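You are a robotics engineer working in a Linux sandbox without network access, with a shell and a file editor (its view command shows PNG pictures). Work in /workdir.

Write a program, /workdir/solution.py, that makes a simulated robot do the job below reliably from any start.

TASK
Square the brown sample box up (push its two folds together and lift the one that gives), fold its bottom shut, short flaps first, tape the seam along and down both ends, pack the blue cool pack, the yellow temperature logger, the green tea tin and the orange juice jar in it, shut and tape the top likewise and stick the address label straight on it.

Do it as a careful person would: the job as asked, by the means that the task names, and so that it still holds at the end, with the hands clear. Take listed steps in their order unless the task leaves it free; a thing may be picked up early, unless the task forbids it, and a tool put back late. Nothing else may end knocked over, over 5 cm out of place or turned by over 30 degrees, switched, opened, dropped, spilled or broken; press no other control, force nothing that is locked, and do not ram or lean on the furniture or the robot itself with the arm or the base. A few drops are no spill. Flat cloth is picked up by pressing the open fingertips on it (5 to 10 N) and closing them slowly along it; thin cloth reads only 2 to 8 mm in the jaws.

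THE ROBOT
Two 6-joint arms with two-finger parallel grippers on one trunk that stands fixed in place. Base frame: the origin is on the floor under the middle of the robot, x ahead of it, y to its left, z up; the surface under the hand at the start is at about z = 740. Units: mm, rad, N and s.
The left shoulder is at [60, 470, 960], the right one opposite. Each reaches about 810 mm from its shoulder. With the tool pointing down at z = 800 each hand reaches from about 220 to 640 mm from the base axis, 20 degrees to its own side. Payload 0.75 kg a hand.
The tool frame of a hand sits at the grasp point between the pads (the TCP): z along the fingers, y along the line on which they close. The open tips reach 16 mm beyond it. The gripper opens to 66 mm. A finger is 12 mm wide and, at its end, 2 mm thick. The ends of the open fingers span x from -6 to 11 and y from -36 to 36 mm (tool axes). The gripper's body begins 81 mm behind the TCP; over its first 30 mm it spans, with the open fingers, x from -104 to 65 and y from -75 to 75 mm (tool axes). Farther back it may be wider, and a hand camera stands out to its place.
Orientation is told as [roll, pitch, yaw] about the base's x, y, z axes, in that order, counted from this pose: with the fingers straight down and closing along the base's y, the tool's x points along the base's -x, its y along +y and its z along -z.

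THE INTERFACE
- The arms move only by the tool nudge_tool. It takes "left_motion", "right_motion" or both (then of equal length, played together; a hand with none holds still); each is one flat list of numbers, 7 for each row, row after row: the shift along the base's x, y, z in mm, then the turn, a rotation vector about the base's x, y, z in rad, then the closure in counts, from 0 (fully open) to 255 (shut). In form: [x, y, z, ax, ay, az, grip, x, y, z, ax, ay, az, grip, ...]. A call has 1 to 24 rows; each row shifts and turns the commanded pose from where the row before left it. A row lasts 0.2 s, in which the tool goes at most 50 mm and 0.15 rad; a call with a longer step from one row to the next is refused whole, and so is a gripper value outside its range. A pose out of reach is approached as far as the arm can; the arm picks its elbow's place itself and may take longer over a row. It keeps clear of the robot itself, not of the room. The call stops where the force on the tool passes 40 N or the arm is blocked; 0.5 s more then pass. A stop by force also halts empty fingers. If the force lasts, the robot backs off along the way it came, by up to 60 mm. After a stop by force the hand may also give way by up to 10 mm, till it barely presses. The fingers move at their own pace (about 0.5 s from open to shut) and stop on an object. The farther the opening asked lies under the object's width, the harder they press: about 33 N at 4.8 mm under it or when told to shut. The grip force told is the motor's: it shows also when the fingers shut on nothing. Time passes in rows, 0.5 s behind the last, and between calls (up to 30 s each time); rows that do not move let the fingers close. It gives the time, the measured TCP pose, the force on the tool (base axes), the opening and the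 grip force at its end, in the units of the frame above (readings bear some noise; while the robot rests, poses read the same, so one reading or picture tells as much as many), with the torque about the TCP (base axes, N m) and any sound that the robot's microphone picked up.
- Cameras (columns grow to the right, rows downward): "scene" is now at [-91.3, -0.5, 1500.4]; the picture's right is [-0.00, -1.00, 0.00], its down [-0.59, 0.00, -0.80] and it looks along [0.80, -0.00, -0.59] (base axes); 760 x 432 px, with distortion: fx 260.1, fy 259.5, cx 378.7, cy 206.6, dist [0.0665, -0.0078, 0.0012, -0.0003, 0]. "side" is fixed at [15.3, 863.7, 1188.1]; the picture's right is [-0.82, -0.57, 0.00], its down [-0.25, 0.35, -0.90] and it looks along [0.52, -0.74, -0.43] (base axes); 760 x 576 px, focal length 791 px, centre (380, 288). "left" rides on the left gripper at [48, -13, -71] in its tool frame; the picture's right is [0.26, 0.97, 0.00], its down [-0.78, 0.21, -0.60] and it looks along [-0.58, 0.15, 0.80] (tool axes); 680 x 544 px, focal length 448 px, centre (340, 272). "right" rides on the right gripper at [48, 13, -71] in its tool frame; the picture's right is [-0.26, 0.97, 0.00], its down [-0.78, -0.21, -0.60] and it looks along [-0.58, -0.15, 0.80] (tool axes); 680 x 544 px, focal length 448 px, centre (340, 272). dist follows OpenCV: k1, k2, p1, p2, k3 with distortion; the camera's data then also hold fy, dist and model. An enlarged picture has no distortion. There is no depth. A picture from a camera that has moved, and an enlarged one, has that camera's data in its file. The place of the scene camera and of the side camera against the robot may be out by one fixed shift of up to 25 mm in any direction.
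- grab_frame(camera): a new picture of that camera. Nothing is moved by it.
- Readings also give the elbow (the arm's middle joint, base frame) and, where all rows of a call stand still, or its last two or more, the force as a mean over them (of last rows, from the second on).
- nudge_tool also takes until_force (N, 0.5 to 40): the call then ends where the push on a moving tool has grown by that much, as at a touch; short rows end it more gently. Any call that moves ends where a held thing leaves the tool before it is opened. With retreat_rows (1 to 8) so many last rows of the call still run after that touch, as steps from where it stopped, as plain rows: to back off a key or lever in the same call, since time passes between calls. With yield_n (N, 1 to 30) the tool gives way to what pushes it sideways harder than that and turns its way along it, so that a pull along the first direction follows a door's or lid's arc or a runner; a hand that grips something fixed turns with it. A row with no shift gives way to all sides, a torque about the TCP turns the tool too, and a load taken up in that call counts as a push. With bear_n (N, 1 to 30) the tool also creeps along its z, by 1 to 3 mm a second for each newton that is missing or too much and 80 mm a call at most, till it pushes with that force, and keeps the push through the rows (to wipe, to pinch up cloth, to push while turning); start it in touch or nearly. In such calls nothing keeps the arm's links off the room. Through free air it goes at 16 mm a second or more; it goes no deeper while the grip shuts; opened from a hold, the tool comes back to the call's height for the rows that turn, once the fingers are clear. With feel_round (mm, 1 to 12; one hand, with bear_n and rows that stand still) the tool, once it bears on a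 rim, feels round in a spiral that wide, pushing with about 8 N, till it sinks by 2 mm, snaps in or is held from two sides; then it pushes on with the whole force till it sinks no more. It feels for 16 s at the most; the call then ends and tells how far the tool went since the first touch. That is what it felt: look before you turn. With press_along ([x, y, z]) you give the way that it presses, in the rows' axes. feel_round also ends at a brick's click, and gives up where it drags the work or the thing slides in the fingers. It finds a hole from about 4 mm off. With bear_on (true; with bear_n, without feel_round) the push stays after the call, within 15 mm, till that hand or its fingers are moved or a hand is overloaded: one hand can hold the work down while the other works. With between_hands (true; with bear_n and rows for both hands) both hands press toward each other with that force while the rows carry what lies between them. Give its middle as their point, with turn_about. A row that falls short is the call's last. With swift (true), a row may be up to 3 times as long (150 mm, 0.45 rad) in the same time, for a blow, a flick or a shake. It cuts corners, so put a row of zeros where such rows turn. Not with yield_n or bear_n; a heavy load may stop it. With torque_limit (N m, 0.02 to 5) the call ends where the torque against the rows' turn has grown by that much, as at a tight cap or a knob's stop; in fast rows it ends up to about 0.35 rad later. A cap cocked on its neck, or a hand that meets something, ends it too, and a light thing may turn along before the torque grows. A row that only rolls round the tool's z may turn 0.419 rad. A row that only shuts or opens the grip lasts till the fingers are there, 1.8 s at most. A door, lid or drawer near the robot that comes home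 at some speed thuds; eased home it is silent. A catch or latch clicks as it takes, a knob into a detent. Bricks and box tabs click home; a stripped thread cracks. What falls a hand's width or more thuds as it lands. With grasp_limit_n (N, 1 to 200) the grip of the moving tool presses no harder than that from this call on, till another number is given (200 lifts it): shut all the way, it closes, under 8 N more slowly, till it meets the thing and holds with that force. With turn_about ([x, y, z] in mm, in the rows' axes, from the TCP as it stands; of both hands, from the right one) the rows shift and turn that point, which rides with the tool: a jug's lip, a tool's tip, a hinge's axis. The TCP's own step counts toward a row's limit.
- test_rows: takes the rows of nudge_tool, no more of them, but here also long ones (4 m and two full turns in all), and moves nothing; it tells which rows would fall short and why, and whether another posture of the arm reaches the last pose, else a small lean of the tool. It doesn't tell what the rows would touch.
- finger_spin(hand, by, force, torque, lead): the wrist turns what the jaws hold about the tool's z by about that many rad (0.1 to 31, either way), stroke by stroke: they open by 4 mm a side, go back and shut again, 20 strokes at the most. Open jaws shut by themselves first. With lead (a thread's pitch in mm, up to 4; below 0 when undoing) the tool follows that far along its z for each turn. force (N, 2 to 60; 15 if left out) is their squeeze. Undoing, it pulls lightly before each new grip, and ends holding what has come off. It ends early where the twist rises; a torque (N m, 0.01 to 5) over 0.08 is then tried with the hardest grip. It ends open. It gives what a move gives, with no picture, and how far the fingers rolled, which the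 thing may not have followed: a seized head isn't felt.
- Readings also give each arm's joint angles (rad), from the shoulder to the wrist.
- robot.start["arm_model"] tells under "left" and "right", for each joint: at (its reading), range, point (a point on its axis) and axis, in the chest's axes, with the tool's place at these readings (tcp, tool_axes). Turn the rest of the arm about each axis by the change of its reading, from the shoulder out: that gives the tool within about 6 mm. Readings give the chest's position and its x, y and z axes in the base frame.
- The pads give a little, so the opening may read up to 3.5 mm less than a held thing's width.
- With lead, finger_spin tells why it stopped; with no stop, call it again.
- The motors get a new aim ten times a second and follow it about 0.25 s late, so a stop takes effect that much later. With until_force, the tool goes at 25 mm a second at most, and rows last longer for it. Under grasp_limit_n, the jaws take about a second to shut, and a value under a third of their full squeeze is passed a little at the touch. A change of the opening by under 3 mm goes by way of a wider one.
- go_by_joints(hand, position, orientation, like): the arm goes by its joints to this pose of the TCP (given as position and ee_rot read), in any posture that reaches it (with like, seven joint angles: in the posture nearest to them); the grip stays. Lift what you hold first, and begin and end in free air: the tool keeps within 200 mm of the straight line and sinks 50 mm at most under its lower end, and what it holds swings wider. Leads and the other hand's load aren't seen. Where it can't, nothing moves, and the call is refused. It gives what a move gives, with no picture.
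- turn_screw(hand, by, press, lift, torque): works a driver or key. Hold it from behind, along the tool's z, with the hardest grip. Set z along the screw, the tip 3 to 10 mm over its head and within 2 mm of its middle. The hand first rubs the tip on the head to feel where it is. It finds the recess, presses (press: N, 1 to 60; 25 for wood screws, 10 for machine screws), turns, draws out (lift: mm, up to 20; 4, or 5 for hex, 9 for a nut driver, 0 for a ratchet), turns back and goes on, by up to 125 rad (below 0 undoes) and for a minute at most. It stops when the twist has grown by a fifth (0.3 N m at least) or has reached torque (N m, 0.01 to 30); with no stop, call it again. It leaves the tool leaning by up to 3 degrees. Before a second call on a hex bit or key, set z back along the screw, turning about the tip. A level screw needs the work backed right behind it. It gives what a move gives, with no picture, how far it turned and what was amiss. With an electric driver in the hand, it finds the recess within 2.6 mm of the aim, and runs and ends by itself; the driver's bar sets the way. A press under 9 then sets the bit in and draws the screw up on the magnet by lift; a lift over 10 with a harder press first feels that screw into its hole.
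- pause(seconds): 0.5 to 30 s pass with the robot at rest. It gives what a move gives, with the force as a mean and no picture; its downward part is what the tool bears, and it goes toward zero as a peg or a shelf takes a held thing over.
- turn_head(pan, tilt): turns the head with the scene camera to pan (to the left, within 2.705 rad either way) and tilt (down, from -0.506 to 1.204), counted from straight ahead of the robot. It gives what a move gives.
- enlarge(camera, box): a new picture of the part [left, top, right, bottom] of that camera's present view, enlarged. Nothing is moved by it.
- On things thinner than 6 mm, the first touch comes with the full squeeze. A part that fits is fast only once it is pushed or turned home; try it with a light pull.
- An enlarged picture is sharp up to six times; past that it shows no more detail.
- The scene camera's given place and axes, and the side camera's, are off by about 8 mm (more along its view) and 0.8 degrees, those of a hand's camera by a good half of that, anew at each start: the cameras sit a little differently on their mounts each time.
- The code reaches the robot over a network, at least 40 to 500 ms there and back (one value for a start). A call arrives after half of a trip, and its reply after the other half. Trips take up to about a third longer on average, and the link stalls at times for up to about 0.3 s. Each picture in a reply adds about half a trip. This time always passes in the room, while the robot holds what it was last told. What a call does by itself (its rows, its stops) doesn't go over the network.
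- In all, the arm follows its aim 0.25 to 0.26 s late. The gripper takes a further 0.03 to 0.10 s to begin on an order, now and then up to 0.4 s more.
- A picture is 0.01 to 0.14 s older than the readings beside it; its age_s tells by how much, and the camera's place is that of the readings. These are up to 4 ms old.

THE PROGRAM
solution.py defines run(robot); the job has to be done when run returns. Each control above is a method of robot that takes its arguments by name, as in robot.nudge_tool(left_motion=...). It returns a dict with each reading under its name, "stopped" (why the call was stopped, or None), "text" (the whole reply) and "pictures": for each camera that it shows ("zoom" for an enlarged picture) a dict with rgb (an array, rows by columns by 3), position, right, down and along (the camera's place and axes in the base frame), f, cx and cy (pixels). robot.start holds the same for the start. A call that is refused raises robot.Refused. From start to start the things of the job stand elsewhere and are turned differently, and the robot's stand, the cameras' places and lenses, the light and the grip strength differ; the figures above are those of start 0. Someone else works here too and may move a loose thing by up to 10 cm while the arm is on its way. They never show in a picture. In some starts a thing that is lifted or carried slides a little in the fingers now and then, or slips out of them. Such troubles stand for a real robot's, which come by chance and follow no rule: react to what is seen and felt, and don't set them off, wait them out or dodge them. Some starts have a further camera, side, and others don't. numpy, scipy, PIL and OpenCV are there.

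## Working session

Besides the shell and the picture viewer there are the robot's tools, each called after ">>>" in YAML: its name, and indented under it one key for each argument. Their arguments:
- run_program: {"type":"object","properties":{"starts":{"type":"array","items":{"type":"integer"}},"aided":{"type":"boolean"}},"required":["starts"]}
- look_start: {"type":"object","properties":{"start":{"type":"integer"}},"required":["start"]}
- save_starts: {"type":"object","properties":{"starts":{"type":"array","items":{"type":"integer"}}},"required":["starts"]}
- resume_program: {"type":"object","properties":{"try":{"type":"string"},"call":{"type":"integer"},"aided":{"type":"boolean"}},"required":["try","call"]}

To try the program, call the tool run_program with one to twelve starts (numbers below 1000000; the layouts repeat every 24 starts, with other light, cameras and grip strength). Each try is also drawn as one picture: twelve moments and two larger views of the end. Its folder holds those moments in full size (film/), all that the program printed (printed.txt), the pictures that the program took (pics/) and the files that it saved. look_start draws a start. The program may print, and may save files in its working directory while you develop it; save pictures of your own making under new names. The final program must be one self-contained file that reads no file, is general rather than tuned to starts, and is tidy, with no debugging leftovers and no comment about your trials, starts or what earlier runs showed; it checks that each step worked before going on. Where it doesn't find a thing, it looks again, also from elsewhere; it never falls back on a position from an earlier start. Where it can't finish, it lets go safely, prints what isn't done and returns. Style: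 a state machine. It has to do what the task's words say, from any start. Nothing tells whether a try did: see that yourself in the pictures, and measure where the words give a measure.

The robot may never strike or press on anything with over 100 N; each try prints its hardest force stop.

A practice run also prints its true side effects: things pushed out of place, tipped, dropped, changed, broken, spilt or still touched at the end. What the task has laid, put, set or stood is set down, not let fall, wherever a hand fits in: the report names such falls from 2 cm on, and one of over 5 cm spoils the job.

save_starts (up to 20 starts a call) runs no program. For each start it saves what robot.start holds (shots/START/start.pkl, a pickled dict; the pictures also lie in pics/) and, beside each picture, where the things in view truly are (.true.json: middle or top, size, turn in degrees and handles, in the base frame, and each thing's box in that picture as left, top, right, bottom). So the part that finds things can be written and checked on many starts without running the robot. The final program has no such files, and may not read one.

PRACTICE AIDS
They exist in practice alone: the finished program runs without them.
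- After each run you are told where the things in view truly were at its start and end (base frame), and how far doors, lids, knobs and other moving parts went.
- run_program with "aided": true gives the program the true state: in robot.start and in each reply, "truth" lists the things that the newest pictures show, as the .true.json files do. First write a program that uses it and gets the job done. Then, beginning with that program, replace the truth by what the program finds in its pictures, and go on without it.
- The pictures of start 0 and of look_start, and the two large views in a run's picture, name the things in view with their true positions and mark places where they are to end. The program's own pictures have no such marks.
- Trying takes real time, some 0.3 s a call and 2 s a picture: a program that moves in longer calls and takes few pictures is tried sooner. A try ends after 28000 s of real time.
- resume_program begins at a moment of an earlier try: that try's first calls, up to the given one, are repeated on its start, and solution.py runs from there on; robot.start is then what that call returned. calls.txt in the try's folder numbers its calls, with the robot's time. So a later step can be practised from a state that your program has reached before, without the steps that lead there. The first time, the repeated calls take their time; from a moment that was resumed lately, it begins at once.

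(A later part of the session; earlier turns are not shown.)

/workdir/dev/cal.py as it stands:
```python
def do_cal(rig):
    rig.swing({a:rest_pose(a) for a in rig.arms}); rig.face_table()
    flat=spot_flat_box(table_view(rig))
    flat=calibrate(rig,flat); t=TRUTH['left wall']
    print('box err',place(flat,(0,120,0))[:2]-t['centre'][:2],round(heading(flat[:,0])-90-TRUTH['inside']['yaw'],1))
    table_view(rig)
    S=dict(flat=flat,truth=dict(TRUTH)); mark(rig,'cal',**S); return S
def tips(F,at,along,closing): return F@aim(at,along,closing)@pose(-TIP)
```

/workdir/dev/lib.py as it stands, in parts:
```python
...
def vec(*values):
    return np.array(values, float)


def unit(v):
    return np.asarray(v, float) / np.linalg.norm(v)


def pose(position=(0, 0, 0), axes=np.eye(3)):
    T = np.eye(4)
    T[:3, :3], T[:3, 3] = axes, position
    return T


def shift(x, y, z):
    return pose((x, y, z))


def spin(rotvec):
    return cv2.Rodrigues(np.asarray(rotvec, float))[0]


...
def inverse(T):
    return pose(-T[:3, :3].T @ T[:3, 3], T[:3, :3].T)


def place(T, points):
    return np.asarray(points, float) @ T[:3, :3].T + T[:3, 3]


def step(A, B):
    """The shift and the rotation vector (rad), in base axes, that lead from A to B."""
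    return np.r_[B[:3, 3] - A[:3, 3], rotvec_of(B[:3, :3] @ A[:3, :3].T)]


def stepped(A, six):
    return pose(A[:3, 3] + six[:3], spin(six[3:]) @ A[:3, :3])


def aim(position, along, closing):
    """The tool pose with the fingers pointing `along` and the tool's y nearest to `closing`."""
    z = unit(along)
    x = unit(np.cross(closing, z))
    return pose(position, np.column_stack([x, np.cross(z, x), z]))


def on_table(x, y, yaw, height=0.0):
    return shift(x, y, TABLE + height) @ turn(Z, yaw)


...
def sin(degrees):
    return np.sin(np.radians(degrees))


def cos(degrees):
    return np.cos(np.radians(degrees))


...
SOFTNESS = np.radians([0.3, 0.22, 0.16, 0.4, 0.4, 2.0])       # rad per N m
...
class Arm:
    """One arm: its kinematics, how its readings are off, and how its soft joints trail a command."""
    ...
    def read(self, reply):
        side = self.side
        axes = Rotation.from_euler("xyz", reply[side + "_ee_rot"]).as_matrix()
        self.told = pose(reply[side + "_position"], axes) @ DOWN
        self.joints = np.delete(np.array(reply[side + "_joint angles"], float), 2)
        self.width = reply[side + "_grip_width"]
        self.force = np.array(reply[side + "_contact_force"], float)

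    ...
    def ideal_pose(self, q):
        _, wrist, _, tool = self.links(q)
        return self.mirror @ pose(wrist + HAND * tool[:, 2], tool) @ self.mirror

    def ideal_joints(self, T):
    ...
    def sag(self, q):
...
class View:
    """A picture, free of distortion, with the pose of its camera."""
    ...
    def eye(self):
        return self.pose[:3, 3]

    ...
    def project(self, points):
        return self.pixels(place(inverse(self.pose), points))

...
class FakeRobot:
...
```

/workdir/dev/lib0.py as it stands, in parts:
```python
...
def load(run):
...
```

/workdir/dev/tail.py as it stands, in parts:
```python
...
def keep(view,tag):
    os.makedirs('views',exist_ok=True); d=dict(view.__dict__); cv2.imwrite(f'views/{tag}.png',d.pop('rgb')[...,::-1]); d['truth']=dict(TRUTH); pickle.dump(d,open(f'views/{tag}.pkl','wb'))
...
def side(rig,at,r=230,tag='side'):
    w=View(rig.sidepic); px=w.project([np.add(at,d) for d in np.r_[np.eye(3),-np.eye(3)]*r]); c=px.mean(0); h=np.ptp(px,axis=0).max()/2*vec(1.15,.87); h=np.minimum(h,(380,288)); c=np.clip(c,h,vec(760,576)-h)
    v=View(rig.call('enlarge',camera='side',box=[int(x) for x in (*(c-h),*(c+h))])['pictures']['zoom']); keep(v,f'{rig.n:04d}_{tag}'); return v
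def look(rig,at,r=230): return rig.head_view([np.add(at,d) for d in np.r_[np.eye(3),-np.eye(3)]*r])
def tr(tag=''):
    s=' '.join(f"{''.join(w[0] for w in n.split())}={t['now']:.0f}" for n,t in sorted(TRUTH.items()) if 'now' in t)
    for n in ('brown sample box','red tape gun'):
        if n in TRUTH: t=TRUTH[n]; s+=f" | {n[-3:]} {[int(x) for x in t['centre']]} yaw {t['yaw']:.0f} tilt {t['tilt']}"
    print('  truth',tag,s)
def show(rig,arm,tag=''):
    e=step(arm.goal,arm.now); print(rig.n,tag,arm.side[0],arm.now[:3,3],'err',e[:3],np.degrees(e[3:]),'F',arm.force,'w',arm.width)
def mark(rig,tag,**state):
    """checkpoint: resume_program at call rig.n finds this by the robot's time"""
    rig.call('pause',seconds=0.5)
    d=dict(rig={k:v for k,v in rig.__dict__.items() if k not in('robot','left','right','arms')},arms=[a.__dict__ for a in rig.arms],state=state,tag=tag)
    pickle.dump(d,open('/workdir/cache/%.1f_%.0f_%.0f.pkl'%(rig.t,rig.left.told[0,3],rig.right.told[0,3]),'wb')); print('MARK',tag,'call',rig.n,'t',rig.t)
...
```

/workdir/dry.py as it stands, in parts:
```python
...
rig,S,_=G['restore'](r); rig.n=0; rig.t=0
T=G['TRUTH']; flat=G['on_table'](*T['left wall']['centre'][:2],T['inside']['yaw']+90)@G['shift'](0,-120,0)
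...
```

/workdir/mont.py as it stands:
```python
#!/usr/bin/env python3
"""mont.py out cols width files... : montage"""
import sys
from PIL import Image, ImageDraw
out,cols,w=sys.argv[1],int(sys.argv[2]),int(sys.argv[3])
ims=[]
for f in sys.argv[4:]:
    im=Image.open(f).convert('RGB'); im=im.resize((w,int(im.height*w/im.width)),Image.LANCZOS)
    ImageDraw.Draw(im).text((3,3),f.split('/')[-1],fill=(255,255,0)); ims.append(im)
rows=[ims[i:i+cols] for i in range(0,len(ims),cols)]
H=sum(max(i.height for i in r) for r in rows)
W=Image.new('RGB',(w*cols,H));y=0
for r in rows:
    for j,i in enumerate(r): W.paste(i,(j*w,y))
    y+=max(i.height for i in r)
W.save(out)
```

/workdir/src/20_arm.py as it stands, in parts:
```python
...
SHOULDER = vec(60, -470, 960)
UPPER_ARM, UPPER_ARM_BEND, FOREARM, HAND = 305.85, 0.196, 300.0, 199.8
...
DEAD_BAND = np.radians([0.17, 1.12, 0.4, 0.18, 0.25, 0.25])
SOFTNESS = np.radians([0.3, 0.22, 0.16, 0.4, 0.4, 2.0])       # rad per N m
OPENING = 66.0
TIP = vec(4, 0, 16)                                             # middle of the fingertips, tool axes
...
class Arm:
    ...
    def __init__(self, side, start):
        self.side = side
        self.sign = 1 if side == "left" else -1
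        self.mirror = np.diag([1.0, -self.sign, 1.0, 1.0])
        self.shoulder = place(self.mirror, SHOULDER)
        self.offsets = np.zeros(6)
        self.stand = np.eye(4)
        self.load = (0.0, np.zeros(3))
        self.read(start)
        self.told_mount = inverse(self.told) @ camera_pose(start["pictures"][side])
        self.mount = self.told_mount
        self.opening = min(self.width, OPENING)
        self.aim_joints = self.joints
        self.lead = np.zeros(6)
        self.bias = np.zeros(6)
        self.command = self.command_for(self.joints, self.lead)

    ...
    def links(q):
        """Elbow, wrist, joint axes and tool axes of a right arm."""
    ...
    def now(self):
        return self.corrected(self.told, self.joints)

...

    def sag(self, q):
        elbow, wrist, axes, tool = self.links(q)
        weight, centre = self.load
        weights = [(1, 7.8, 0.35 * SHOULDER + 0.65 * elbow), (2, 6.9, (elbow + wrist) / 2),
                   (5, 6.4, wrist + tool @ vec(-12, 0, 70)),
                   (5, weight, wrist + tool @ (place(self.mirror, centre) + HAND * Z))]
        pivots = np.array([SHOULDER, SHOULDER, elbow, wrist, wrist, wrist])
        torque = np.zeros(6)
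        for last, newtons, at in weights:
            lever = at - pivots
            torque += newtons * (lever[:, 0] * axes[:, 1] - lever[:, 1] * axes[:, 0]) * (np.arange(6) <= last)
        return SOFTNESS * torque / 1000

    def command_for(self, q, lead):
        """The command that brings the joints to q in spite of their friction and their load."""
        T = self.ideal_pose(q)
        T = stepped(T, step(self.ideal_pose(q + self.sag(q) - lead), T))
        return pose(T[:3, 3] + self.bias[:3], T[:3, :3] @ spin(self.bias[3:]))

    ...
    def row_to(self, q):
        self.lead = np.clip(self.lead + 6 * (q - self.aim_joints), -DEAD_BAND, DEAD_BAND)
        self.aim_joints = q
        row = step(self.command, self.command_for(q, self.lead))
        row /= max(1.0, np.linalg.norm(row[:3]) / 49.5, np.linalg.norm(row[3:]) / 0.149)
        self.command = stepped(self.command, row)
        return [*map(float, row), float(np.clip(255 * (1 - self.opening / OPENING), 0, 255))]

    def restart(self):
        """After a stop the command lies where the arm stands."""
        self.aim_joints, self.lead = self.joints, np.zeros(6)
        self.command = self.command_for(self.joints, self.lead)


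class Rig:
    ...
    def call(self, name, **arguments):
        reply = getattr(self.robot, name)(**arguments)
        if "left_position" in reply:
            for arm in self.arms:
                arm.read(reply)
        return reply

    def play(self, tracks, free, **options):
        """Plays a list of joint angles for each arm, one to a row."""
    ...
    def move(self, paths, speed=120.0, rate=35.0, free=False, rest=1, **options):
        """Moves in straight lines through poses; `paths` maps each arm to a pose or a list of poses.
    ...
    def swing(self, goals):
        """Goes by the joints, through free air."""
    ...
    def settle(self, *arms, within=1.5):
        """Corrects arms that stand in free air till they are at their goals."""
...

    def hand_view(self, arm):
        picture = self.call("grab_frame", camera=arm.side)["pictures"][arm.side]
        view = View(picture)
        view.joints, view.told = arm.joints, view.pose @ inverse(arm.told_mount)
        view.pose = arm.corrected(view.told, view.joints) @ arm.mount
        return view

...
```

View /workdir/v/m.png

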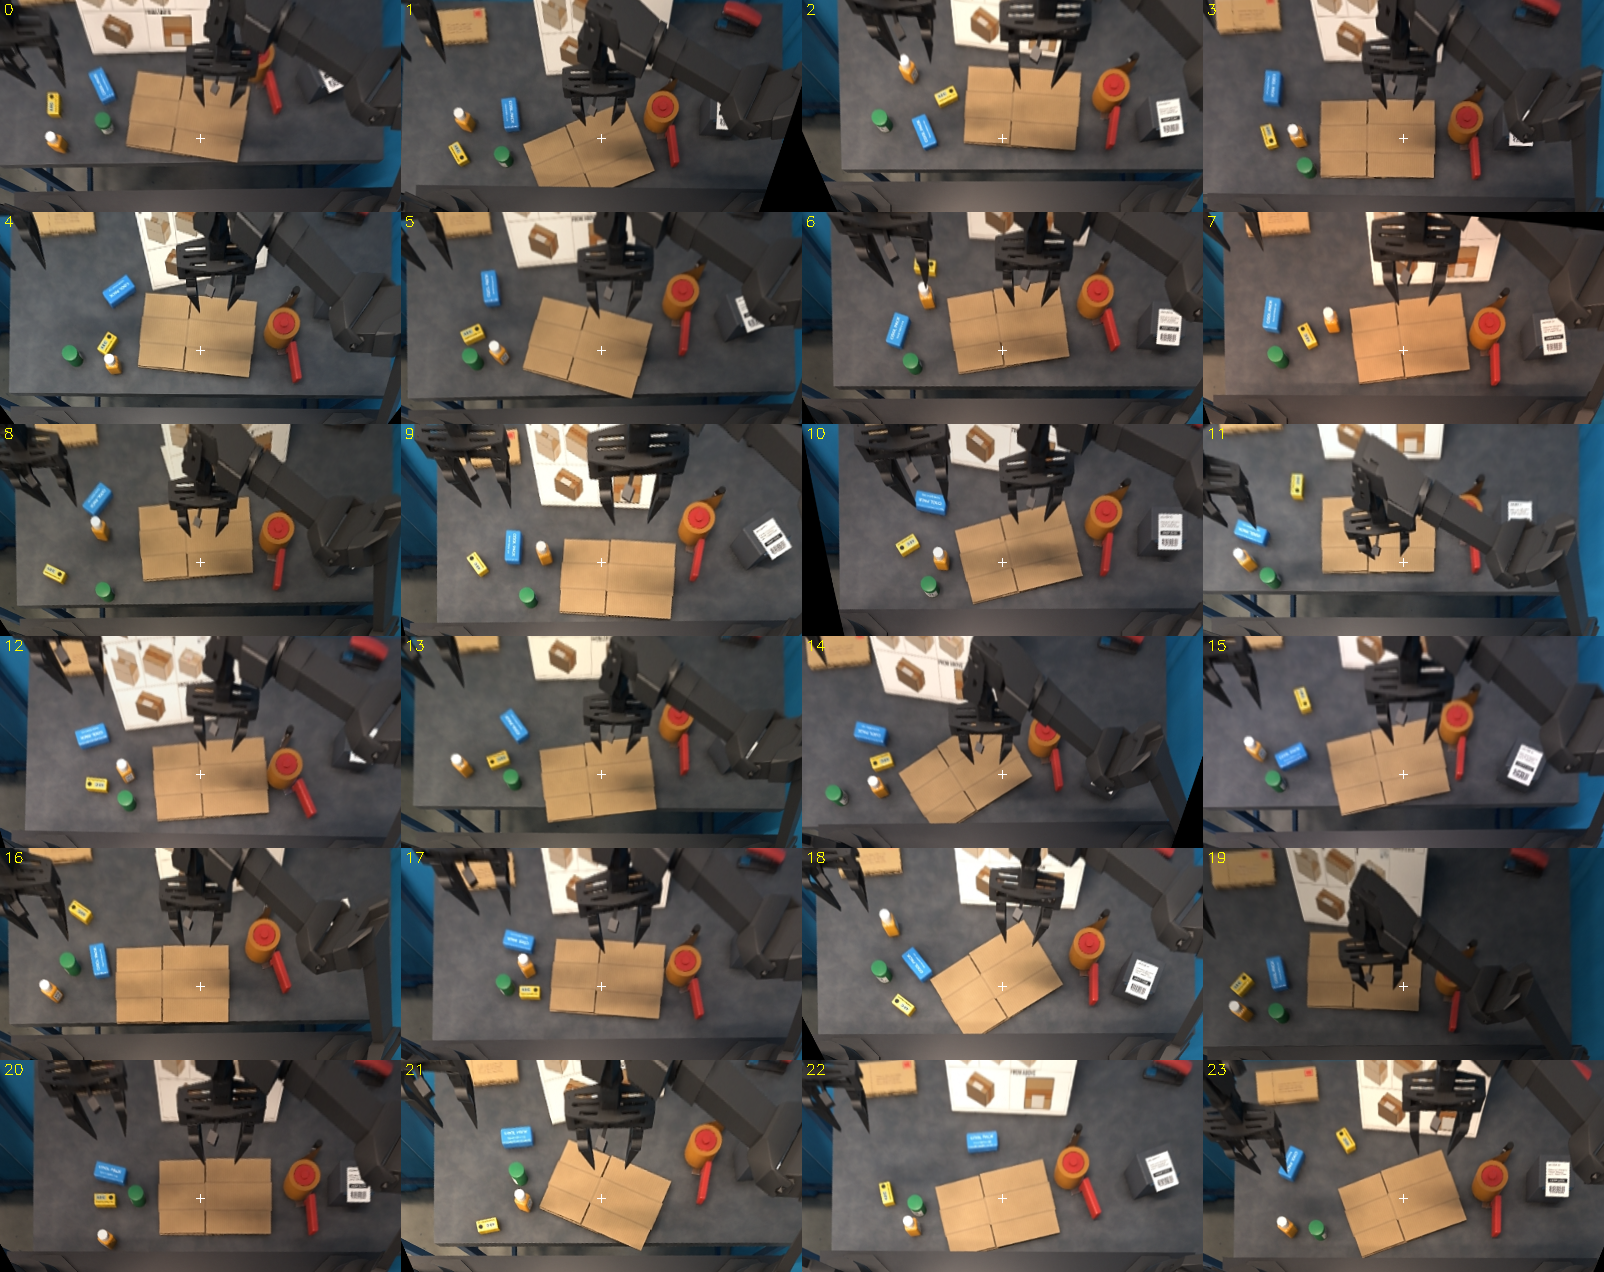

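```bash
cd /workdir; cat > dev/e5.py <<'E'
def main(rig,S,tag):
    if not tag: S=do_cal(rig)
    F=S['flat']; L,R=rig.arms
    lp=lambda y,z,el:F@aim((0,y,z),(0,-cos(el),-sin(el)),X)@shift(1.3,0,-16)
    # outer finger's inner tip corner
    rp=lambda y,z,el:F@aim((0,y,z),(0,cos(el),-sin(el)),Z)@shift(-4,33,-16)
    rig.swing({L:lp(214,150,85),R:rp(-214,150,65)})
    rig.move({L:lp(212,20,85),R:rp(-212,20,65)},free=True); rig.settle(L,R)
    rig.move({L:lp(212,-1,85),R:rp(-212,-2,65)},speed=40); show(rig,L); show(rig,R)
    def at(th,q=8):
        s=-min(130,170*(1-cos(th))); r=np.interp(th,[2,30,90],[167,166,150]); d=np.interp(th,[2,30,90],[7,6,3])
        a=np.array([208+s,np.interp(th,[20,80],[0,6])]); b=np.array([-35+s-r*cos(th)-d*sin(th),3+r*sin(th)-d*cos(th)]); u=unit(b-a)
        return lp(a[0]-q,a[1],min(85,130-th)),rp(*(b-q*u),np.interp(th,[20,90],[65,35]))
    rig.move(dict(zip((L,R),at(2))),speed=30); show(rig,L); show(rig,R)
    side(rig,F[:3,3]+60*Z); tr()
    def go(a,b):
        P=[at(t) for t in np.linspace(a,b,int(abs(b-a)/3)+1)[1:]]; rig.move({L:[p[0] for p in P],R:[p[1] for p in P]},speed=50)
        side(rig,F[:3,3]+60*Z); tr(b); show(rig,L); show(rig,R)
    go(2,20); go(20,55); go(55,90); go(90,97); mark(rig,'sq',**S)
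    rig.move({R:shift(0,-90,30)@R.goal},speed=40); side(rig,F[:3,3]+60*Z); tr('free')
    rig.call('pause',seconds=10); side(rig,F[:3,3]+60*Z); tr('10s')
E
./b dev/cal.py dev/e5.py && ./dry.py 3 cal
```

```text
mark sq 59 20
dry ok 63 calls 23 s
```

>>> resume_program:
  try: "009_start3"
  call: 46
  aided: true

```text
start 3: the program ran to its end; ended at 100 s after 12 calls; force stops 1, the hardest at 52 N; side effects: none; picture: runs/010_start3/film.png
truly, at the start (base frame, mm): brown sample box middle [415.0, 170.0, 742.0], turned -90.0 degrees; blue cool pack middle [585.0, 454.0, 752.0], turned 176.0 degrees; brown sample box inside top [370.0, 170.0, 828.0], turned -90.0 degrees; yellow temperature logger middle [416.0, 466.0, 750.0], turned -163.0 degrees; green tea tin middle [301.0, 328.0, 760.0], turned 100.0 degrees; orange juice jar middle [407.0, 358.0, 770.0], turned 14.0 degrees; address label middle [410.0, -390.0, 815.0], turned -90.0 degrees; brown sample box back bottom flap middle [321.0, 0.0, 752.0], turned to 0.0 degrees (shut 90.0, open 0.0); brown sample box back wall middle [415.0, 0.0, 752.0], turned to 178.0 degrees (shut 90.0, open 0.0); brown sample box back top flap middle [509.0, 0.0, 752.0], turned to 0.0 degrees (shut 90.0, open 0.0); brown sample box front bottom flap middle [321.0, 170.0, 742.0], turned to 0.0 degrees (shut 90.0, open 0.0); brown sample box left bottom flap middle [325.0, 205.0, 749.0], turned to 0.0 degrees (shut 90.0, open 0.0); brown sample box left wall middle [415.0, 205.0, 749.0], turned to 2.0 degrees (shut 90.0, open 0.0); red tape gun middle [424.0, -233.0, 769.0], turned 5.0 degrees; brown sample box front top flap middle [509.0, 170.0, 742.0], turned to 0.0 degrees (shut 90.0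, open 0.0); brown sample box left top flap middle [505.0, 205.0, 749.0], turned to 0.0 degrees (shut 90.0, open 0.0)
truly, at the end (base frame, mm): brown sample box middle [425.0, 134.0, 742.0], turned -88.0 degrees; blue cool pack middle [585.0, 454.0, 752.0], turned 176.0 degrees; brown sample box inside top [380.0, 133.0, 829.0], turned -88.0 degrees; yellow temperature logger middle [416.0, 466.0, 750.0], turned -163.0 degrees; green tea tin middle [301.0, 328.0, 760.0], turned 100.0 degrees; orange juice jar middle [407.0, 358.0, 770.0], turned 14.0 degrees; address label middle [410.0, -390.0, 815.0], turned -90.0 degrees; brown sample box left wall middle [424.0, 169.0, 749.0], turned to 2.0 degrees (shut 90.0, open 0.0); brown sample box left top flap middle [514.0, 172.0, 748.0], turned to 0.2 degrees (shut 90.0, open 0.0); brown sample box left bottom flap middle [334.0, 166.0, 748.0], turned to 0.2 degrees (shut 90.0, open 0.0); brown sample box front top flap middle [519.0, 137.0, 742.0], turned to -0.0 degrees (shut 90.0, open 0.0); brown sample box front bottom flap middle [331.0, 131.0, 742.0], turned to -0.0 degrees (shut 90.0, open 0.0); brown sample box back wall middle [430.0, -36.0, 752.0], turned to 178.0 degrees (shut 90.0, open 0.0); red tape gun middle [424.0, -238.0, 769.0], turned 1.0 degrees; brown sample box right bottom flap middle [342.0, -74.0, 745.0], turned to -0.1 degrees (shut 90.0, open 0.0); brown sample box back top flap middle [524.0, -32.0, 751.0], turned to 0.4 degrees (shut 90.0, open 0.0)
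truly, parts that move: brown sample box back bottom flap turns from 90 (shut) to 0 (open) degrees: 0 at the start, 0 to 0 on the way, 0 at the end; brown sample box back wall turns from 90 (shut) to 0 (open) degrees: 178 at the start, 178 to 178 on the way, 178 at the end; brown sample box back top flap turns from 90 (shut) to 0 (open) degrees: 0 at the start, 0 to 0.4 on the way, 0.4 at the end; brown sample box front bottom flap turns from 90 (shut) to 0 (open) degrees: 0 at the start, 0 to 0 on the way, -0 at the end; brown sample box left bottom flap turns from 90 (shut) to 0 (open) degrees: 0 at the start, 0 to 0.2 on the way, 0.2 at the end; brown sample box left wall turns from 90 (shut) to 0 (open) degrees: 2 at the start, 2 to 2 on the way, 2 at the end; brown sample box front top flap turns from 90 (shut) to 0 (open) degrees: 0 at the start, 0 to 0 on the way, -0 at the end; brown sample box left top flap turns from 90 (shut) to 0 (open) degrees: 0 at the start, 0 to 0.2 on the way, 0.2 at the end
restored cal 0.0
53  l [410.7 303.4 757.7] err [-0.7 -0.1  2.9] [-0.   0.5  0.1] F [-7.9  2.9  8.7] w 65.3
53  r [417.4 -97.  779.4] err [ 1.5  3.1 12.9] [ 0.8 -0.8 -0. ] F [-1.8 -0.6  8.8] w 65.7
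54  l [417.  297.7 757.8] err [5.6 6.4 2. ] [ 0.5 -0.2  0.1] F [-5.7 10.1  2.2] w 66.2
54  r [420.7 -91.3 774.9] err [ 4.8 -8.9  4.7] [-0.3 -0.1 -0.7] F [ -7.1 -12.6   3.2] w 66.2
  truth  bbf=0 btf=0 bw=178 ftf=0 lbf=0 ltf=0 lw=2 rbf=-0 | box [416, 170, 742] yaw -90 tilt 0 | gun [424, -238, 769] yaw 1 tilt 0
  truth 20 bbf=0 btf=0 bw=178 ftf=0 lbf=0 ltf=0 lw=2 rbf=-0 | box [418, 165, 756] yaw -89 tilt 7 | gun [424, -238, 769] yaw 1 tilt 0
57  l [418.8 292.6 757.8] err [ 7.4 11.3  2. ] [ 0.6 -0.1  0.3] F [-6.6 12.8  4.4] w 66.2
57  r [423.3 -93.1 822.2] err [ 7.4 -9.2  0.9] [-1.   0.  -0.5] F [-2.4 -8.4 -3.3] w 66.2
  ! 58 ['stops so far: 1, the hardest at 52 N', 'stopped in row 11 (left hand): the force on the tool passed its limit at 52 N (the readings are from after the stop); the commanded pose is now the measured one']
, in go
    P=[at(t) for t in np.linspace(a,b,int(abs(b-a)/3)+1)[1:]]; rig.move({L:[p[0] for p in P],R:[p[1] for p in P]},speed=50)
                                                               ~~~~~~~~^^^^^^^^^^^^^^^^^^^^^^^^^^^^^^^^^^^^^^^^^^^^^^^^^^^^
  File "solution.py", line 302, in move
    self.play(tracks, free, **options)
    ~~~~~~~~~^^^^^^^^^^^^^^^^^^^^^^^^^
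  File "solution.py", line 276, in play
    raise Trouble("the arm was stopped: %s" % (reply["stopped"] or "out of reach"))
<run_path>.Trouble: the arm was stopped: stopped in row 11 (left hand): the force on the tool passed its limit at 52 N (the readings are from after the stop); the commanded pose is now the measured one

real 22 cpu 1
```

```bash
cd /workdir; cat > lv <<'E'
#!/bin/bash
# lv [pattern] [cols] [width] [run] : montage of the last run's views + its last film frame
cd /workdir; r=${4:-$(ls runs | tail -1)}
python3 mont.py v/m.png ${2:-3} ${3:-520} $(ls runs/$r/views/${1:-*}.png) runs/$r/film/$(ls runs/$r/film | tail -1)
E
chmod +x lv; ./lv
```

```text
(no output)
```

View /workdir/v/m.png

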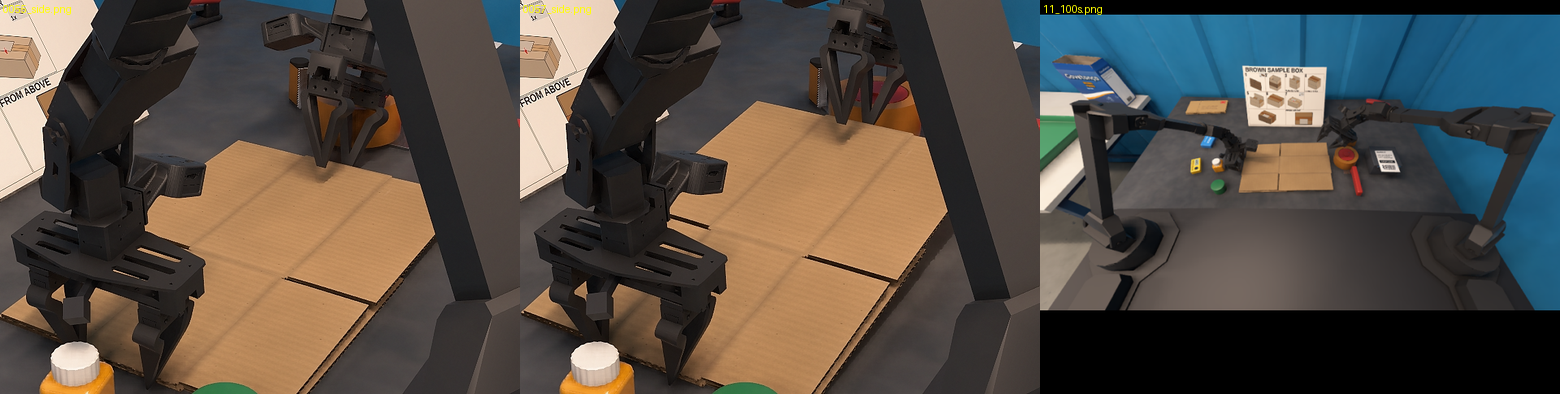

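```bash
cd /workdir; cat >> dev/cal.py <<'E'
def true_flat(S):
    f=lambda T:on_table(*T['brown sample box']['centre'][:2],T['brown sample box']['yaw']+90)@shift(0,-85,0)
    return S['flat']@inverse(f(S['truth']))@f(TRUTH)
def zoom(rig,arm,at,r):
    v=View.__new__(View); v.pose=arm.now@arm.mount; v.focal=vec(448,448); v.centre=vec(340,272)
    c=v.project(at); h=448*r/np.linalg.norm(at-v.eye)*vec(1.25,1); c=np.clip(c,h,vec(680,544)-h)
    w=View(rig.call('enlarge',camera=arm.side,box=[int(x) for x in (*(c-h),*(c+h))])['pictures']['zoom']); keep(w,f'{rig.n:04d}_z{arm.side}'); return w
E
cat > dev/e6.py <<'E'
def main(rig,S,tag):
    F=S['flat']; L,R=rig.arms
    lp=lambda y,z,el:F@aim((0,y,z),(0,-cos(el),-sin(el)),X)@shift(1.3,0,-16)
    rp=lambda y,z,el:F@aim((0,y,z),(0,cos(el),-sin(el)),-X)@shift(1.3,0,-16)
    side(rig,place(F,(-90,205,4)),55); 
    rig.swing({R:F@aim((-110,-250,90),(.55,.45,-.7),(-1,1,0))}); zoom(rig,R,place(F,(-60,-205,9)),22)
    def rep(t):
        side(rig,F[:3,3]+20*Z); I=inverse(F)
        print(t,'lw',TRUTH['left wall']['now'],'tilt',TRUTH.get('brown sample box',{}).get('tilt'),*[(place(I@a.now,(-1.3,0,16))[1:],a.force[1:]) for a in rig.arms])
    for el,zl,zr in ((90,0,2),(88,4,11),(75,3,10)):
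        F=true_flat(S)
        rig.swing({L:lp(212,100,el),R:rp(-212,100,el)})
        rig.move({L:lp(211,zl+3,el),R:rp(-211,zr+3,el)},free=True,speed=60); rig.move({L:lp(211,zl,el),R:rp(-211,zr,el)}); rig.settle(L,R,within=1)
        for q,dz in ((10,0),(22,0),(22,10),(24,25)):
            rig.move({L:lp(205-q,zl,el)@shift(0,-q*.5,0),R:rp(-205+q,zr+dz,el)@shift(0,q*.5,0)},speed=30); rep((el,q,dz))
        if TRUTH['left wall']['now']>5: break
        rig.move({L:[lp(200,zl,el),lp(213,zl+2,el),lp(213,60,el)],R:[rp(-200,zr,el),rp(-213,zr+2,el),rp(-213,60,el)]},speed=40); look(rig,F[:3,3])
E
./b dev/cal.py dev/e6.py && ./dry.py 3 cal | tail -1
```

```text
dry ok 92 calls 60 s
```

>>> resume_program:
  try: "009_start3"
  call: 46
  aided: true

```text
start 3: the program ran to its end; ended at 130 s after 35 calls; force stops 0; side effects: parcel back is still touched; parcel left is still touched; picture: runs/011_start3/film.png
truly, at the start (base frame, mm): brown sample box middle [415.0, 170.0, 742.0], turned -90.0 degrees; blue cool pack middle [585.0, 454.0, 752.0], turned 176.0 degrees; brown sample box inside top [370.0, 170.0, 828.0], turned -90.0 degrees; yellow temperature logger middle [416.0, 466.0, 750.0], turned -163.0 degrees; green tea tin middle [301.0, 328.0, 760.0], turned 100.0 degrees; orange juice jar middle [407.0, 358.0, 770.0], turned 14.0 degrees; address label middle [410.0, -390.0, 815.0], turned -90.0 degrees; brown sample box back bottom flap middle [321.0, 0.0, 752.0], turned to 0.0 degrees (shut 90.0, open 0.0); brown sample box back wall middle [415.0, 0.0, 752.0], turned to 178.0 degrees (shut 90.0, open 0.0); brown sample box back top flap middle [509.0, 0.0, 752.0], turned to 0.0 degrees (shut 90.0, open 0.0); brown sample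 box front bottom flap middle [321.0, 170.0, 742.0], turned to 0.0 degrees (shut 90.0, open 0.0); brown sample box left bottom flap middle [325.0, 205.0, 749.0], turned to 0.0 degrees (shut 90.0, open 0.0); brown sample box left wall middle [415.0, 205.0, 749.0], turned to 2.0 degrees (shut 90.0, open 0.0); red tape gun middle [424.0, -233.0, 769.0], turned 5.0 degrees; brown sample box front top flap middle [509.0, 170.0, 742.0], turned to 0.0 degrees (shut 90.0, open 0.0); brown sample box left top flap middle [505.0, 205.0, 749.0], turned to 0.0 degrees (shut 90.0, open 0.0)
truly, at the end (base frame, mm): brown sample box middle [417.0, 169.0, 742.0], turned -89.0 degrees; blue cool pack middle [585.0, 454.0, 752.0], turned 176.0 degrees; brown sample box inside top [372.0, 169.0, 828.0], turned -89.0 degrees; yellow temperature logger middle [416.0, 466.0, 750.0], turned -163.0 degrees; green tea tin middle [301.0, 328.0, 760.0], turned 100.0 degrees; orange juice jar middle [407.0, 358.0, 770.0], turned 14.0 degrees; address label middle [410.0, -390.0, 815.0], turned -90.0 degrees; brown sample box left wall middle [416.0, 205.0, 756.0], turned to 7.0 degrees (shut 90.0, open 0.0); brown sample box right wall middle [419.0, -36.0, 752.0], turned to 7.0 degrees (shut 90.0, open 0.0); red tape gun middle [424.0, -233.0, 769.0], turned 5.0 degrees; brown sample box back wall middle [419.0, 0.0, 766.0], turned to 173.0 degrees (shut 90.0, open 0.0); brown sample box left top flap middle [506.0, 206.0, 756.0], turned to -0.0 degrees (shut 90.0, open 0.0); brown sample box left bottom flap middle [326.0, 204.0, 756.0], turned to 0.0 degrees (shut 90.0, open 0.0); brown sample box right bottom flap middle [329.0, -37.0, 752.0], turned to -0.0 degrees (shut 90.0, open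 0.0); brown sample box right top flap middle [509.0, -34.0, 752.0], turned to 0.2 degrees (shut 90.0, open 0.0); brown sample box front top flap middle [511.0, 170.0, 742.0], turned to 0.3 degrees (shut 90.0, open 0.0)
truly, parts that move: brown sample box back bottom flap turns from 90 (shut) to 0 (open) degrees: 0 at the start, 0 to 0 on the way, 0 at the end; brown sample box back wall turns from 90 (shut) to 0 (open) degrees: 178 at the start, 173 to 178 on the way, 173 at the end; brown sample box back top flap turns from 90 (shut) to 0 (open) degrees: 0 at the start, 0 to 0 on the way, 0 at the end; brown sample box front bottom flap turns from 90 (shut) to 0 (open) degrees: 0 at the start, 0 to 0.1 on the way, 0.1 at the end; brown sample box left bottom flap turns from 90 (shut) to 0 (open) degrees: 0 at the start, 0 to 0 on the way, 0 at the end; brown sample box left wall turns from 90 (shut) to 0 (open) degrees: 2 at the start, 2 to 7 on the way, 7 at the end; brown sample box front top flap turns from 90 (shut) to 0 (open) degrees: 0 at the start, 0 to 0.3 on the way, 0.3 at the end; brown sample box left top flap turns from 90 (shut) to 0 (open) degrees: 0 at the start, 0 to 0 on the way, -0 at the end
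restored cal 0.0
(90, 10, 0) lw 2.0 tilt 0 (array([207.7,   0.8]), array([15.9,  9.7])) (array([-206.7,    4.2]), array([-15.4,   5.1]))
(90, 22, 0) lw 2.0 tilt 0 (array([207.4,   0.6]), array([25.4, 10.3])) (array([-207.2,    3.9]), array([-27.4,  10.8]))
(90, 22, 10) lw 2.0 tilt 0 (array([207.4,   0.7]), array([27.7, 12.3])) (array([-207.4,    4.2]), array([-15.3,  -3.9]))
(90, 24, 25) lw 2.0 tilt 2 (array([207.3,   0.7]), array([26.5, 12. ])) (array([-206.9,   19.8]), array([-20.2,  -2.8]))
(88, 10, 0) lw 2.0 tilt 0 (array([206.2,   5.5]), array([12.4,  2.5])) (array([-204.6,   10.6]), array([-15. ,   3.9]))
(88, 22, 0) lw 2.0 tilt 0 (array([205.9,   5.6]), array([23.4,  5.8])) (array([-204.4,   10.6]), array([-24.2,   7.3]))
(88, 22, 10) lw 3.1 tilt 0 (array([205.,   5.]), array([22.1,  4.1])) (array([-205.2,   13.9]), array([-20.2,  -3.4]))
(88, 24, 25) lw 6.9 tilt 0 (array([204.5,   4.9]), array([22.1,  6.2])) (array([-204.8,   25.1]), array([-20.3,  -2.6]))
real 57 cpu 1
```

```bash
cd /workdir; ./lv '004*' 3 700
```

```text
(no output)
```

View /workdir/v/m.png

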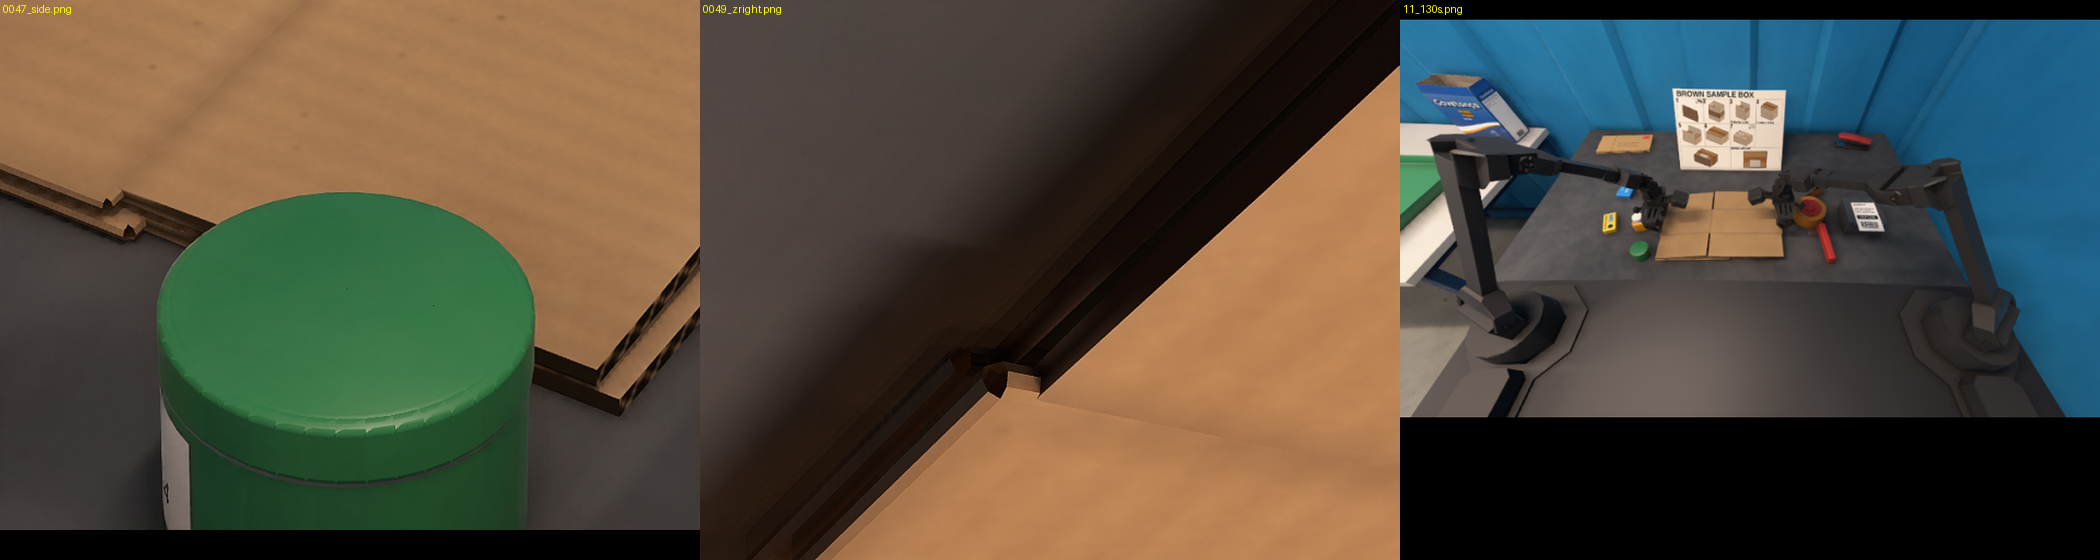

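```bash
cd /workdir; cat > dev/a10.py <<'E'
import sys; sys.path.insert(0,'dev')
from lib import *
np.set_printoptions(precision=2)
log=pickle.load(open('runs/009_start3/log.pkl','rb'))[:46]+pickle.load(open('runs/011_start3/log.pkl','rb'))
st=FakeRobot(3).start
for side in('left','right'):
    a=Arm(side,st); c=a.command; D=[]
    for n,name,k,r,_ in log:
        if name!='nudge_tool' or side+'_motion' not in k: continue
        for w in np.reshape(k[side+'_motion'],(-1,7)): c=stepped(c,w[:6])
        a.read(r); q=a.joints; T=a.ideal_pose(q)
        J=np.column_stack([step(T,a.ideal_pose(q+d))/1e-5 for d in np.eye(6)*1e-5]); J[:3]/=1000
        tau=J.T@np.r_[a.force,r[side+'_wrist_torque']]
        D.append((c,a.told,tau,a.sag(q)/SOFTNESS))
    def res(p):
        out=[]
        for c,t,tau,g in D:
            c=pose(c[:3,3]+p[:3],c[:3,:3]@spin(p[3:6]/100))
            out.append(np.degrees(a.ideal_joints(t)-a.ideal_joints(c))-p[6:12]*tau-p[12:18]*g)
        return np.r_[np.ravel(out),p[12:]*.01]
    s=least_squares(res,np.zeros(18)); print(side,s.x[:6],'\n soft',s.x[6:12],'\n grav',s.x[12:],'\n rms',res(s.x)[:-6].reshape(-1,6).std(0),'tau sd',np.std([d[2] for d in D],0))
E
python3 dev/a10.py
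```

```text
left [ 0.69  0.01 -2.94 -0.09  0.9   0.03] 
 soft [0.36 0.38 0.21 0.65 0.03 4.49] 
 grav [-0.    0.07  0.2   1.07  0.44  9.99] 
 rms [0.16 0.7  0.24 0.24 0.27 0.35] tau sd [3.32 1.19 1.96 1.2  1.14 0.11]
right [-0.58 -2.21 -6.89  1.05  0.77  0.22] 
 soft [0.35 0.59 0.17 0.71 0.2  4.16] 
 grav [0.   0.09 0.03 0.73 2.39 7.95] 
 rms [0.28 0.76 0.35 0.19 0.43 0.23] tau sd [2.49 1.53 2.77 0.93 1.72 0.21]
```

```bash
cd /workdir; cat >> dev/a10.py <<'E'
    np.set_printoptions(precision=1)
    for c,t,tau,g in D[-20:]:
        p=s.x; c=pose(c[:3,3]+p[:3],c[:3,:3]@spin(p[3:6]/100)); e=step(c,t)
        print(np.degrees(a.ideal_joints(t)-a.ideal_joints(c)),tau,e[:3],np.degrees(e[3:]))
E
python3 dev/a10.py | tail -20
```

```text
[ 0.   0.3 -0.3  0.1  0.5 -0.1] [-0.2 -0.8 -0.4 -0.  -0.   0. ] [-0.9 -0.1 -1.6] [-0.3  0.4  0.1]
[ 0.1  0.3 -0.3  0.3  0.3 -0.2] [ 0.2 -1.6 -1.6  0.1 -0.5  0. ] [-1.2  0.8 -1.8] [-0.1  0.4  0.1]
[ 0.1  0.4 -0.1  0.1  0.1 -0.2] [ 0.1 -1.  -1.2  0.1 -0.5  0. ] [-1.5  0.3 -2.7] [-0.2  0.3  0.2]
[ 0.2  0.4 -0.   0.  -0.  -0.1] [-0.  -1.1 -0.8  0.  -0.2  0. ] [-1.9  0.1 -3.7] [-0.3  0.3  0.3]
[-0.9  0.1  0.9 -0.8  0.9 -1. ] [-2.6  0.7  4.8 -1.   3.3 -0.3] [  1.1 -13.8  -4.5] [-1.8  0.8  0.4]
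[-2.2  0.2  0.8 -1.7  1.8 -2.2] [-6.2 -0.1  6.9 -2.3  5.3 -0.6] [  9.6 -26.   -4.9] [-3.1  0.9  0.8]
[-2.2  3.3  1.2 -1.9  0.7 -2. ] [-6.1  3.5  3.9 -2.5  1.6 -0.5] [  4.  -31.9 -34. ] [-4.9  2.4  0.8]
[-2.3  3.   1.6 -1.8  0.8 -2. ] [-6.6  3.8  5.6 -2.8  2.7 -0.5] [  3.8 -33.  -33.6] [-5.   2.6  0.6]
[ 0.1  2.5  0.5 -0.1  0.1  0. ] [ 0.2  2.   1.4  0.   0.1 -0. ] [ -6.8  -5.5 -24.3] [-2.2  2.1  0.2]
[ 0.1  2.3  0.8 -0.2 -0.1  0.1] [-0.1  1.2  0.5 -0.1 -0.2 -0. ] [ -5.9  -4.7 -23.8] [-2.1  2.1  0.1]
[-0.3  0.1 -0.   0.   0.3 -0. ] [-0.2 -1.2 -1.  -0.1 -0.2 -0. ] [ 0.8 -2.2 -0.5] [-0.2  0.2 -0.2]
[-0.3  0.   0.1 -0.   0.2 -0.2] [ 0.2 -0.4 -0.1  0.1  0.2 -0. ] [ 0.7 -2.9 -0.9] [-0.2  0.2 -0.1]
[-0.3  0.   0.2 -0.   0.1 -0.2] [ 0.2 -0.9 -0.4 -0.   0.1 -0. ] [ 0.5 -3.  -1.2] [-0.2  0.2 -0.1]
[-0.3 -0.   0.5 -0.  -0.1 -0.2] [-0.1 -0.5  0.6 -0.1  0.6 -0. ] [-0.3 -3.4 -1.9] [-0.3  0.2 -0. ]
[-0.2  0.   0.6  0.  -0.1 -0.3] [-0.2  0.   1.1 -0.2  0.7 -0.1] [-1.2 -3.6 -2.4] [-0.3  0.3  0.1]
[-0.2  0.1  0.6  0.  -0.1 -0.4] [-0.1 -0.1  1.5 -0.   1.   0. ] [-1.7 -3.6 -3.1] [-0.4  0.4  0.2]
[-1.1  0.4  0.7 -0.8  0.9 -1.5] [-2.9  1.   4.6 -1.2  3.1 -0.3] [  1.8 -14.6  -6.7] [-1.9  1.   0.8]
[-2.3  0.2  1.1 -1.5  1.3 -2.7] [-5.2  0.9  6.7 -2.1  4.8 -0.6] [  9.1 -26.3  -6.8] [-2.8  0.9  1.2]
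[-2.2  3.3  0.7 -1.9  1.6 -2.5] [-6.   4.7  6.6 -2.5  3.2 -0.6] [  4.3 -32.4 -33. ] [-5.3  2.7  1.2]
[-2.3  3.7  0.8 -2.   1.5 -2.5] [-6.2  4.1  6.1 -2.6  3.1 -0.6] [  5.  -33.3 -36.9] [-5.6  2.9  1.1]
```

```bash
cd /workdir; python3 - <<'E'
p='src/20_arm.py'; s=open(p).read()
s=s.replace('''SOFTNESS = np.radians([0.3, 0.22, 0.16, 0.4, 0.4, 2.0])       # rad per N m
''','''DROOP = np.radians([0.3, 0.22, 0.16, 0.4, 0.4, 2.0])            # rad per N m of the arm's own weight
SOFTNESS = np.radians([0.36, 0.5, 0.19, 0.7, 0.32, 4.2])        # rad per N m of a load
''')
s=s.replace('''        self.load = (0.0, np.zeros(3))
''','''        self.load = (0.0, np.zeros(3))
        self.push, self.pushing, self.push_point = np.zeros(3), np.zeros(3), TIP
''')
a=s.index('    def sag(self'); b=s.index('    def command_for')
s=s[:a]+'''    def sag(self, q):
        """How far the joints give under the arm's weight, its load and what it pushes with."""
        elbow, wrist, axes, tool = self.links(q)
        pivots = np.array([SHOULDER, SHOULDER, elbow, wrist, wrist, wrist])
        hand = pose(wrist + HAND * tool[:, 2], tool) @ self.mirror

        def torque(force, at, joints=6):
            return (np.cross(at - pivots, force) * axes).sum(1) * (np.arange(6) < joints) / 1000

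        own = (torque(-7.8 * Z, 0.35 * SHOULDER + 0.65 * elbow, 2) + torque(-6.9 * Z, (elbow + wrist) / 2, 3)
               + torque(-6.4 * Z, wrist + tool @ vec(-12, 0, 70)))
        weight, centre = self.load
        return DROOP * own + SOFTNESS * (torque(-weight * Z, place(hand, centre))
                                         + torque(-place(self.mirror, self.pushing), place(hand, self.push_point)))

'''+s[b:]
s=s.replace('''        self.aim_joints = q
        row =''','''        self.aim_joints = q
        self.pushing = self.pushing + (self.push - self.pushing) / max(1.0, np.linalg.norm(self.push - self.pushing) / 4)
        row =''')
s=s.replace('''        self.aim_joints, self.lead = self.joints, np.zeros(6)
        self.command''','''        self.aim_joints, self.lead = self.joints, np.zeros(6)
        self.push = self.pushing = np.zeros(3)
        self.command''')
s=s.replace('''    def hand_view(self''','''    def press(self, forces):
        """Makes arms push with these forces (N) where they stand, till told otherwise."""
        for arm, force in forces.items():
            arm.push = np.asarray(force, float)
        rows = 2 + int(max(np.linalg.norm(arm.push - arm.pushing) for arm in forces) / 4)
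        self.play({arm: [arm.aim_joints] * rows for arm in forces}, False)

    def hand_view(self''')
open(p,'w').write(s)
E
cat > dev/e7.py <<'E'
def main(rig,S,tag):
    F=S['flat']; L,R=rig.arms; y=F[:3,1]
    lp=lambda y,z,el:F@aim((0,y,z),(0,-cos(el),-sin(el)),X)@shift(1.3,0,-16)
    rp=lambda y,z,el:F@aim((0,y,z),(0,cos(el),-sin(el)),Y)@shift(-4,33,-16)
    def rep(t):
        side(rig,F[:3,3]+60*Z); I=inverse(F)
        print(t,'lw',TRUTH['left wall']['now'],'tilt',TRUTH.get('brown sample box',{}).get('tilt'),place(I@L.now,(-1.3,0,16)),L.force,place(I@R.now,(4,-33,16)),R.force)
    rig.swing({L:lp(213,100,88),R:rp(-213,100,80)})
    rig.move({L:lp(212,12,88),R:rp(-212,12,80)},free=True,speed=60); rig.settle(L,R)
    rig.move({L:lp(212,0,88),R:rp(-212,1,80)},speed=30)
    def at(th):
        s=-min(130,170*(1-cos(th))); el=np.interp(th,[15,90],[80,35]); r=np.interp(th,[2,15,40,90],[170,170,165,150]); d=np.interp(th,[2,30,90],[8,6,3])
        return lp(207+s,np.interp(th,[20,80],[0,6]),min(88,130-th)),rp(-35+s-r*cos(th)-d*sin(th),3.7+r*sin(th)-d*cos(th),el)
    rig.move(dict(zip((L,R),at(2))),speed=30); rig.press({L:-20*y,R:20*y}); rep(2)
    def go(a,b,f):
        u=unit(y*(240+170*cos(b))-Z*170*sin(b)*.5); L.push,R.push=-f*y,f*u
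        P=[at(t) for t in np.linspace(a,b,int(abs(b-a)/3)+1)[1:]]; rig.move({L:[p[0] for p in P],R:[p[1] for p in P]},speed=15 if b<20 else 50); rep(b)
    go(2,6,20); go(6,15,15)
    if TRUTH['left wall']['now']<5 and not DRY: return
    go(15,55,5); go(55,90,3); go(90,97,3); mark(rig,'sq',**S)
    L.push=R.push=0*y
    rig.move({R:shift(0,-90,30)@R.goal},speed=40); rep('free')
    rig.call('pause',seconds=10); rep('10s')
E
./b dev/cal.py dev/e7.py && ./dry.py 3 cal | tail -1
```

```text
dry ok 66 calls 29 s
```

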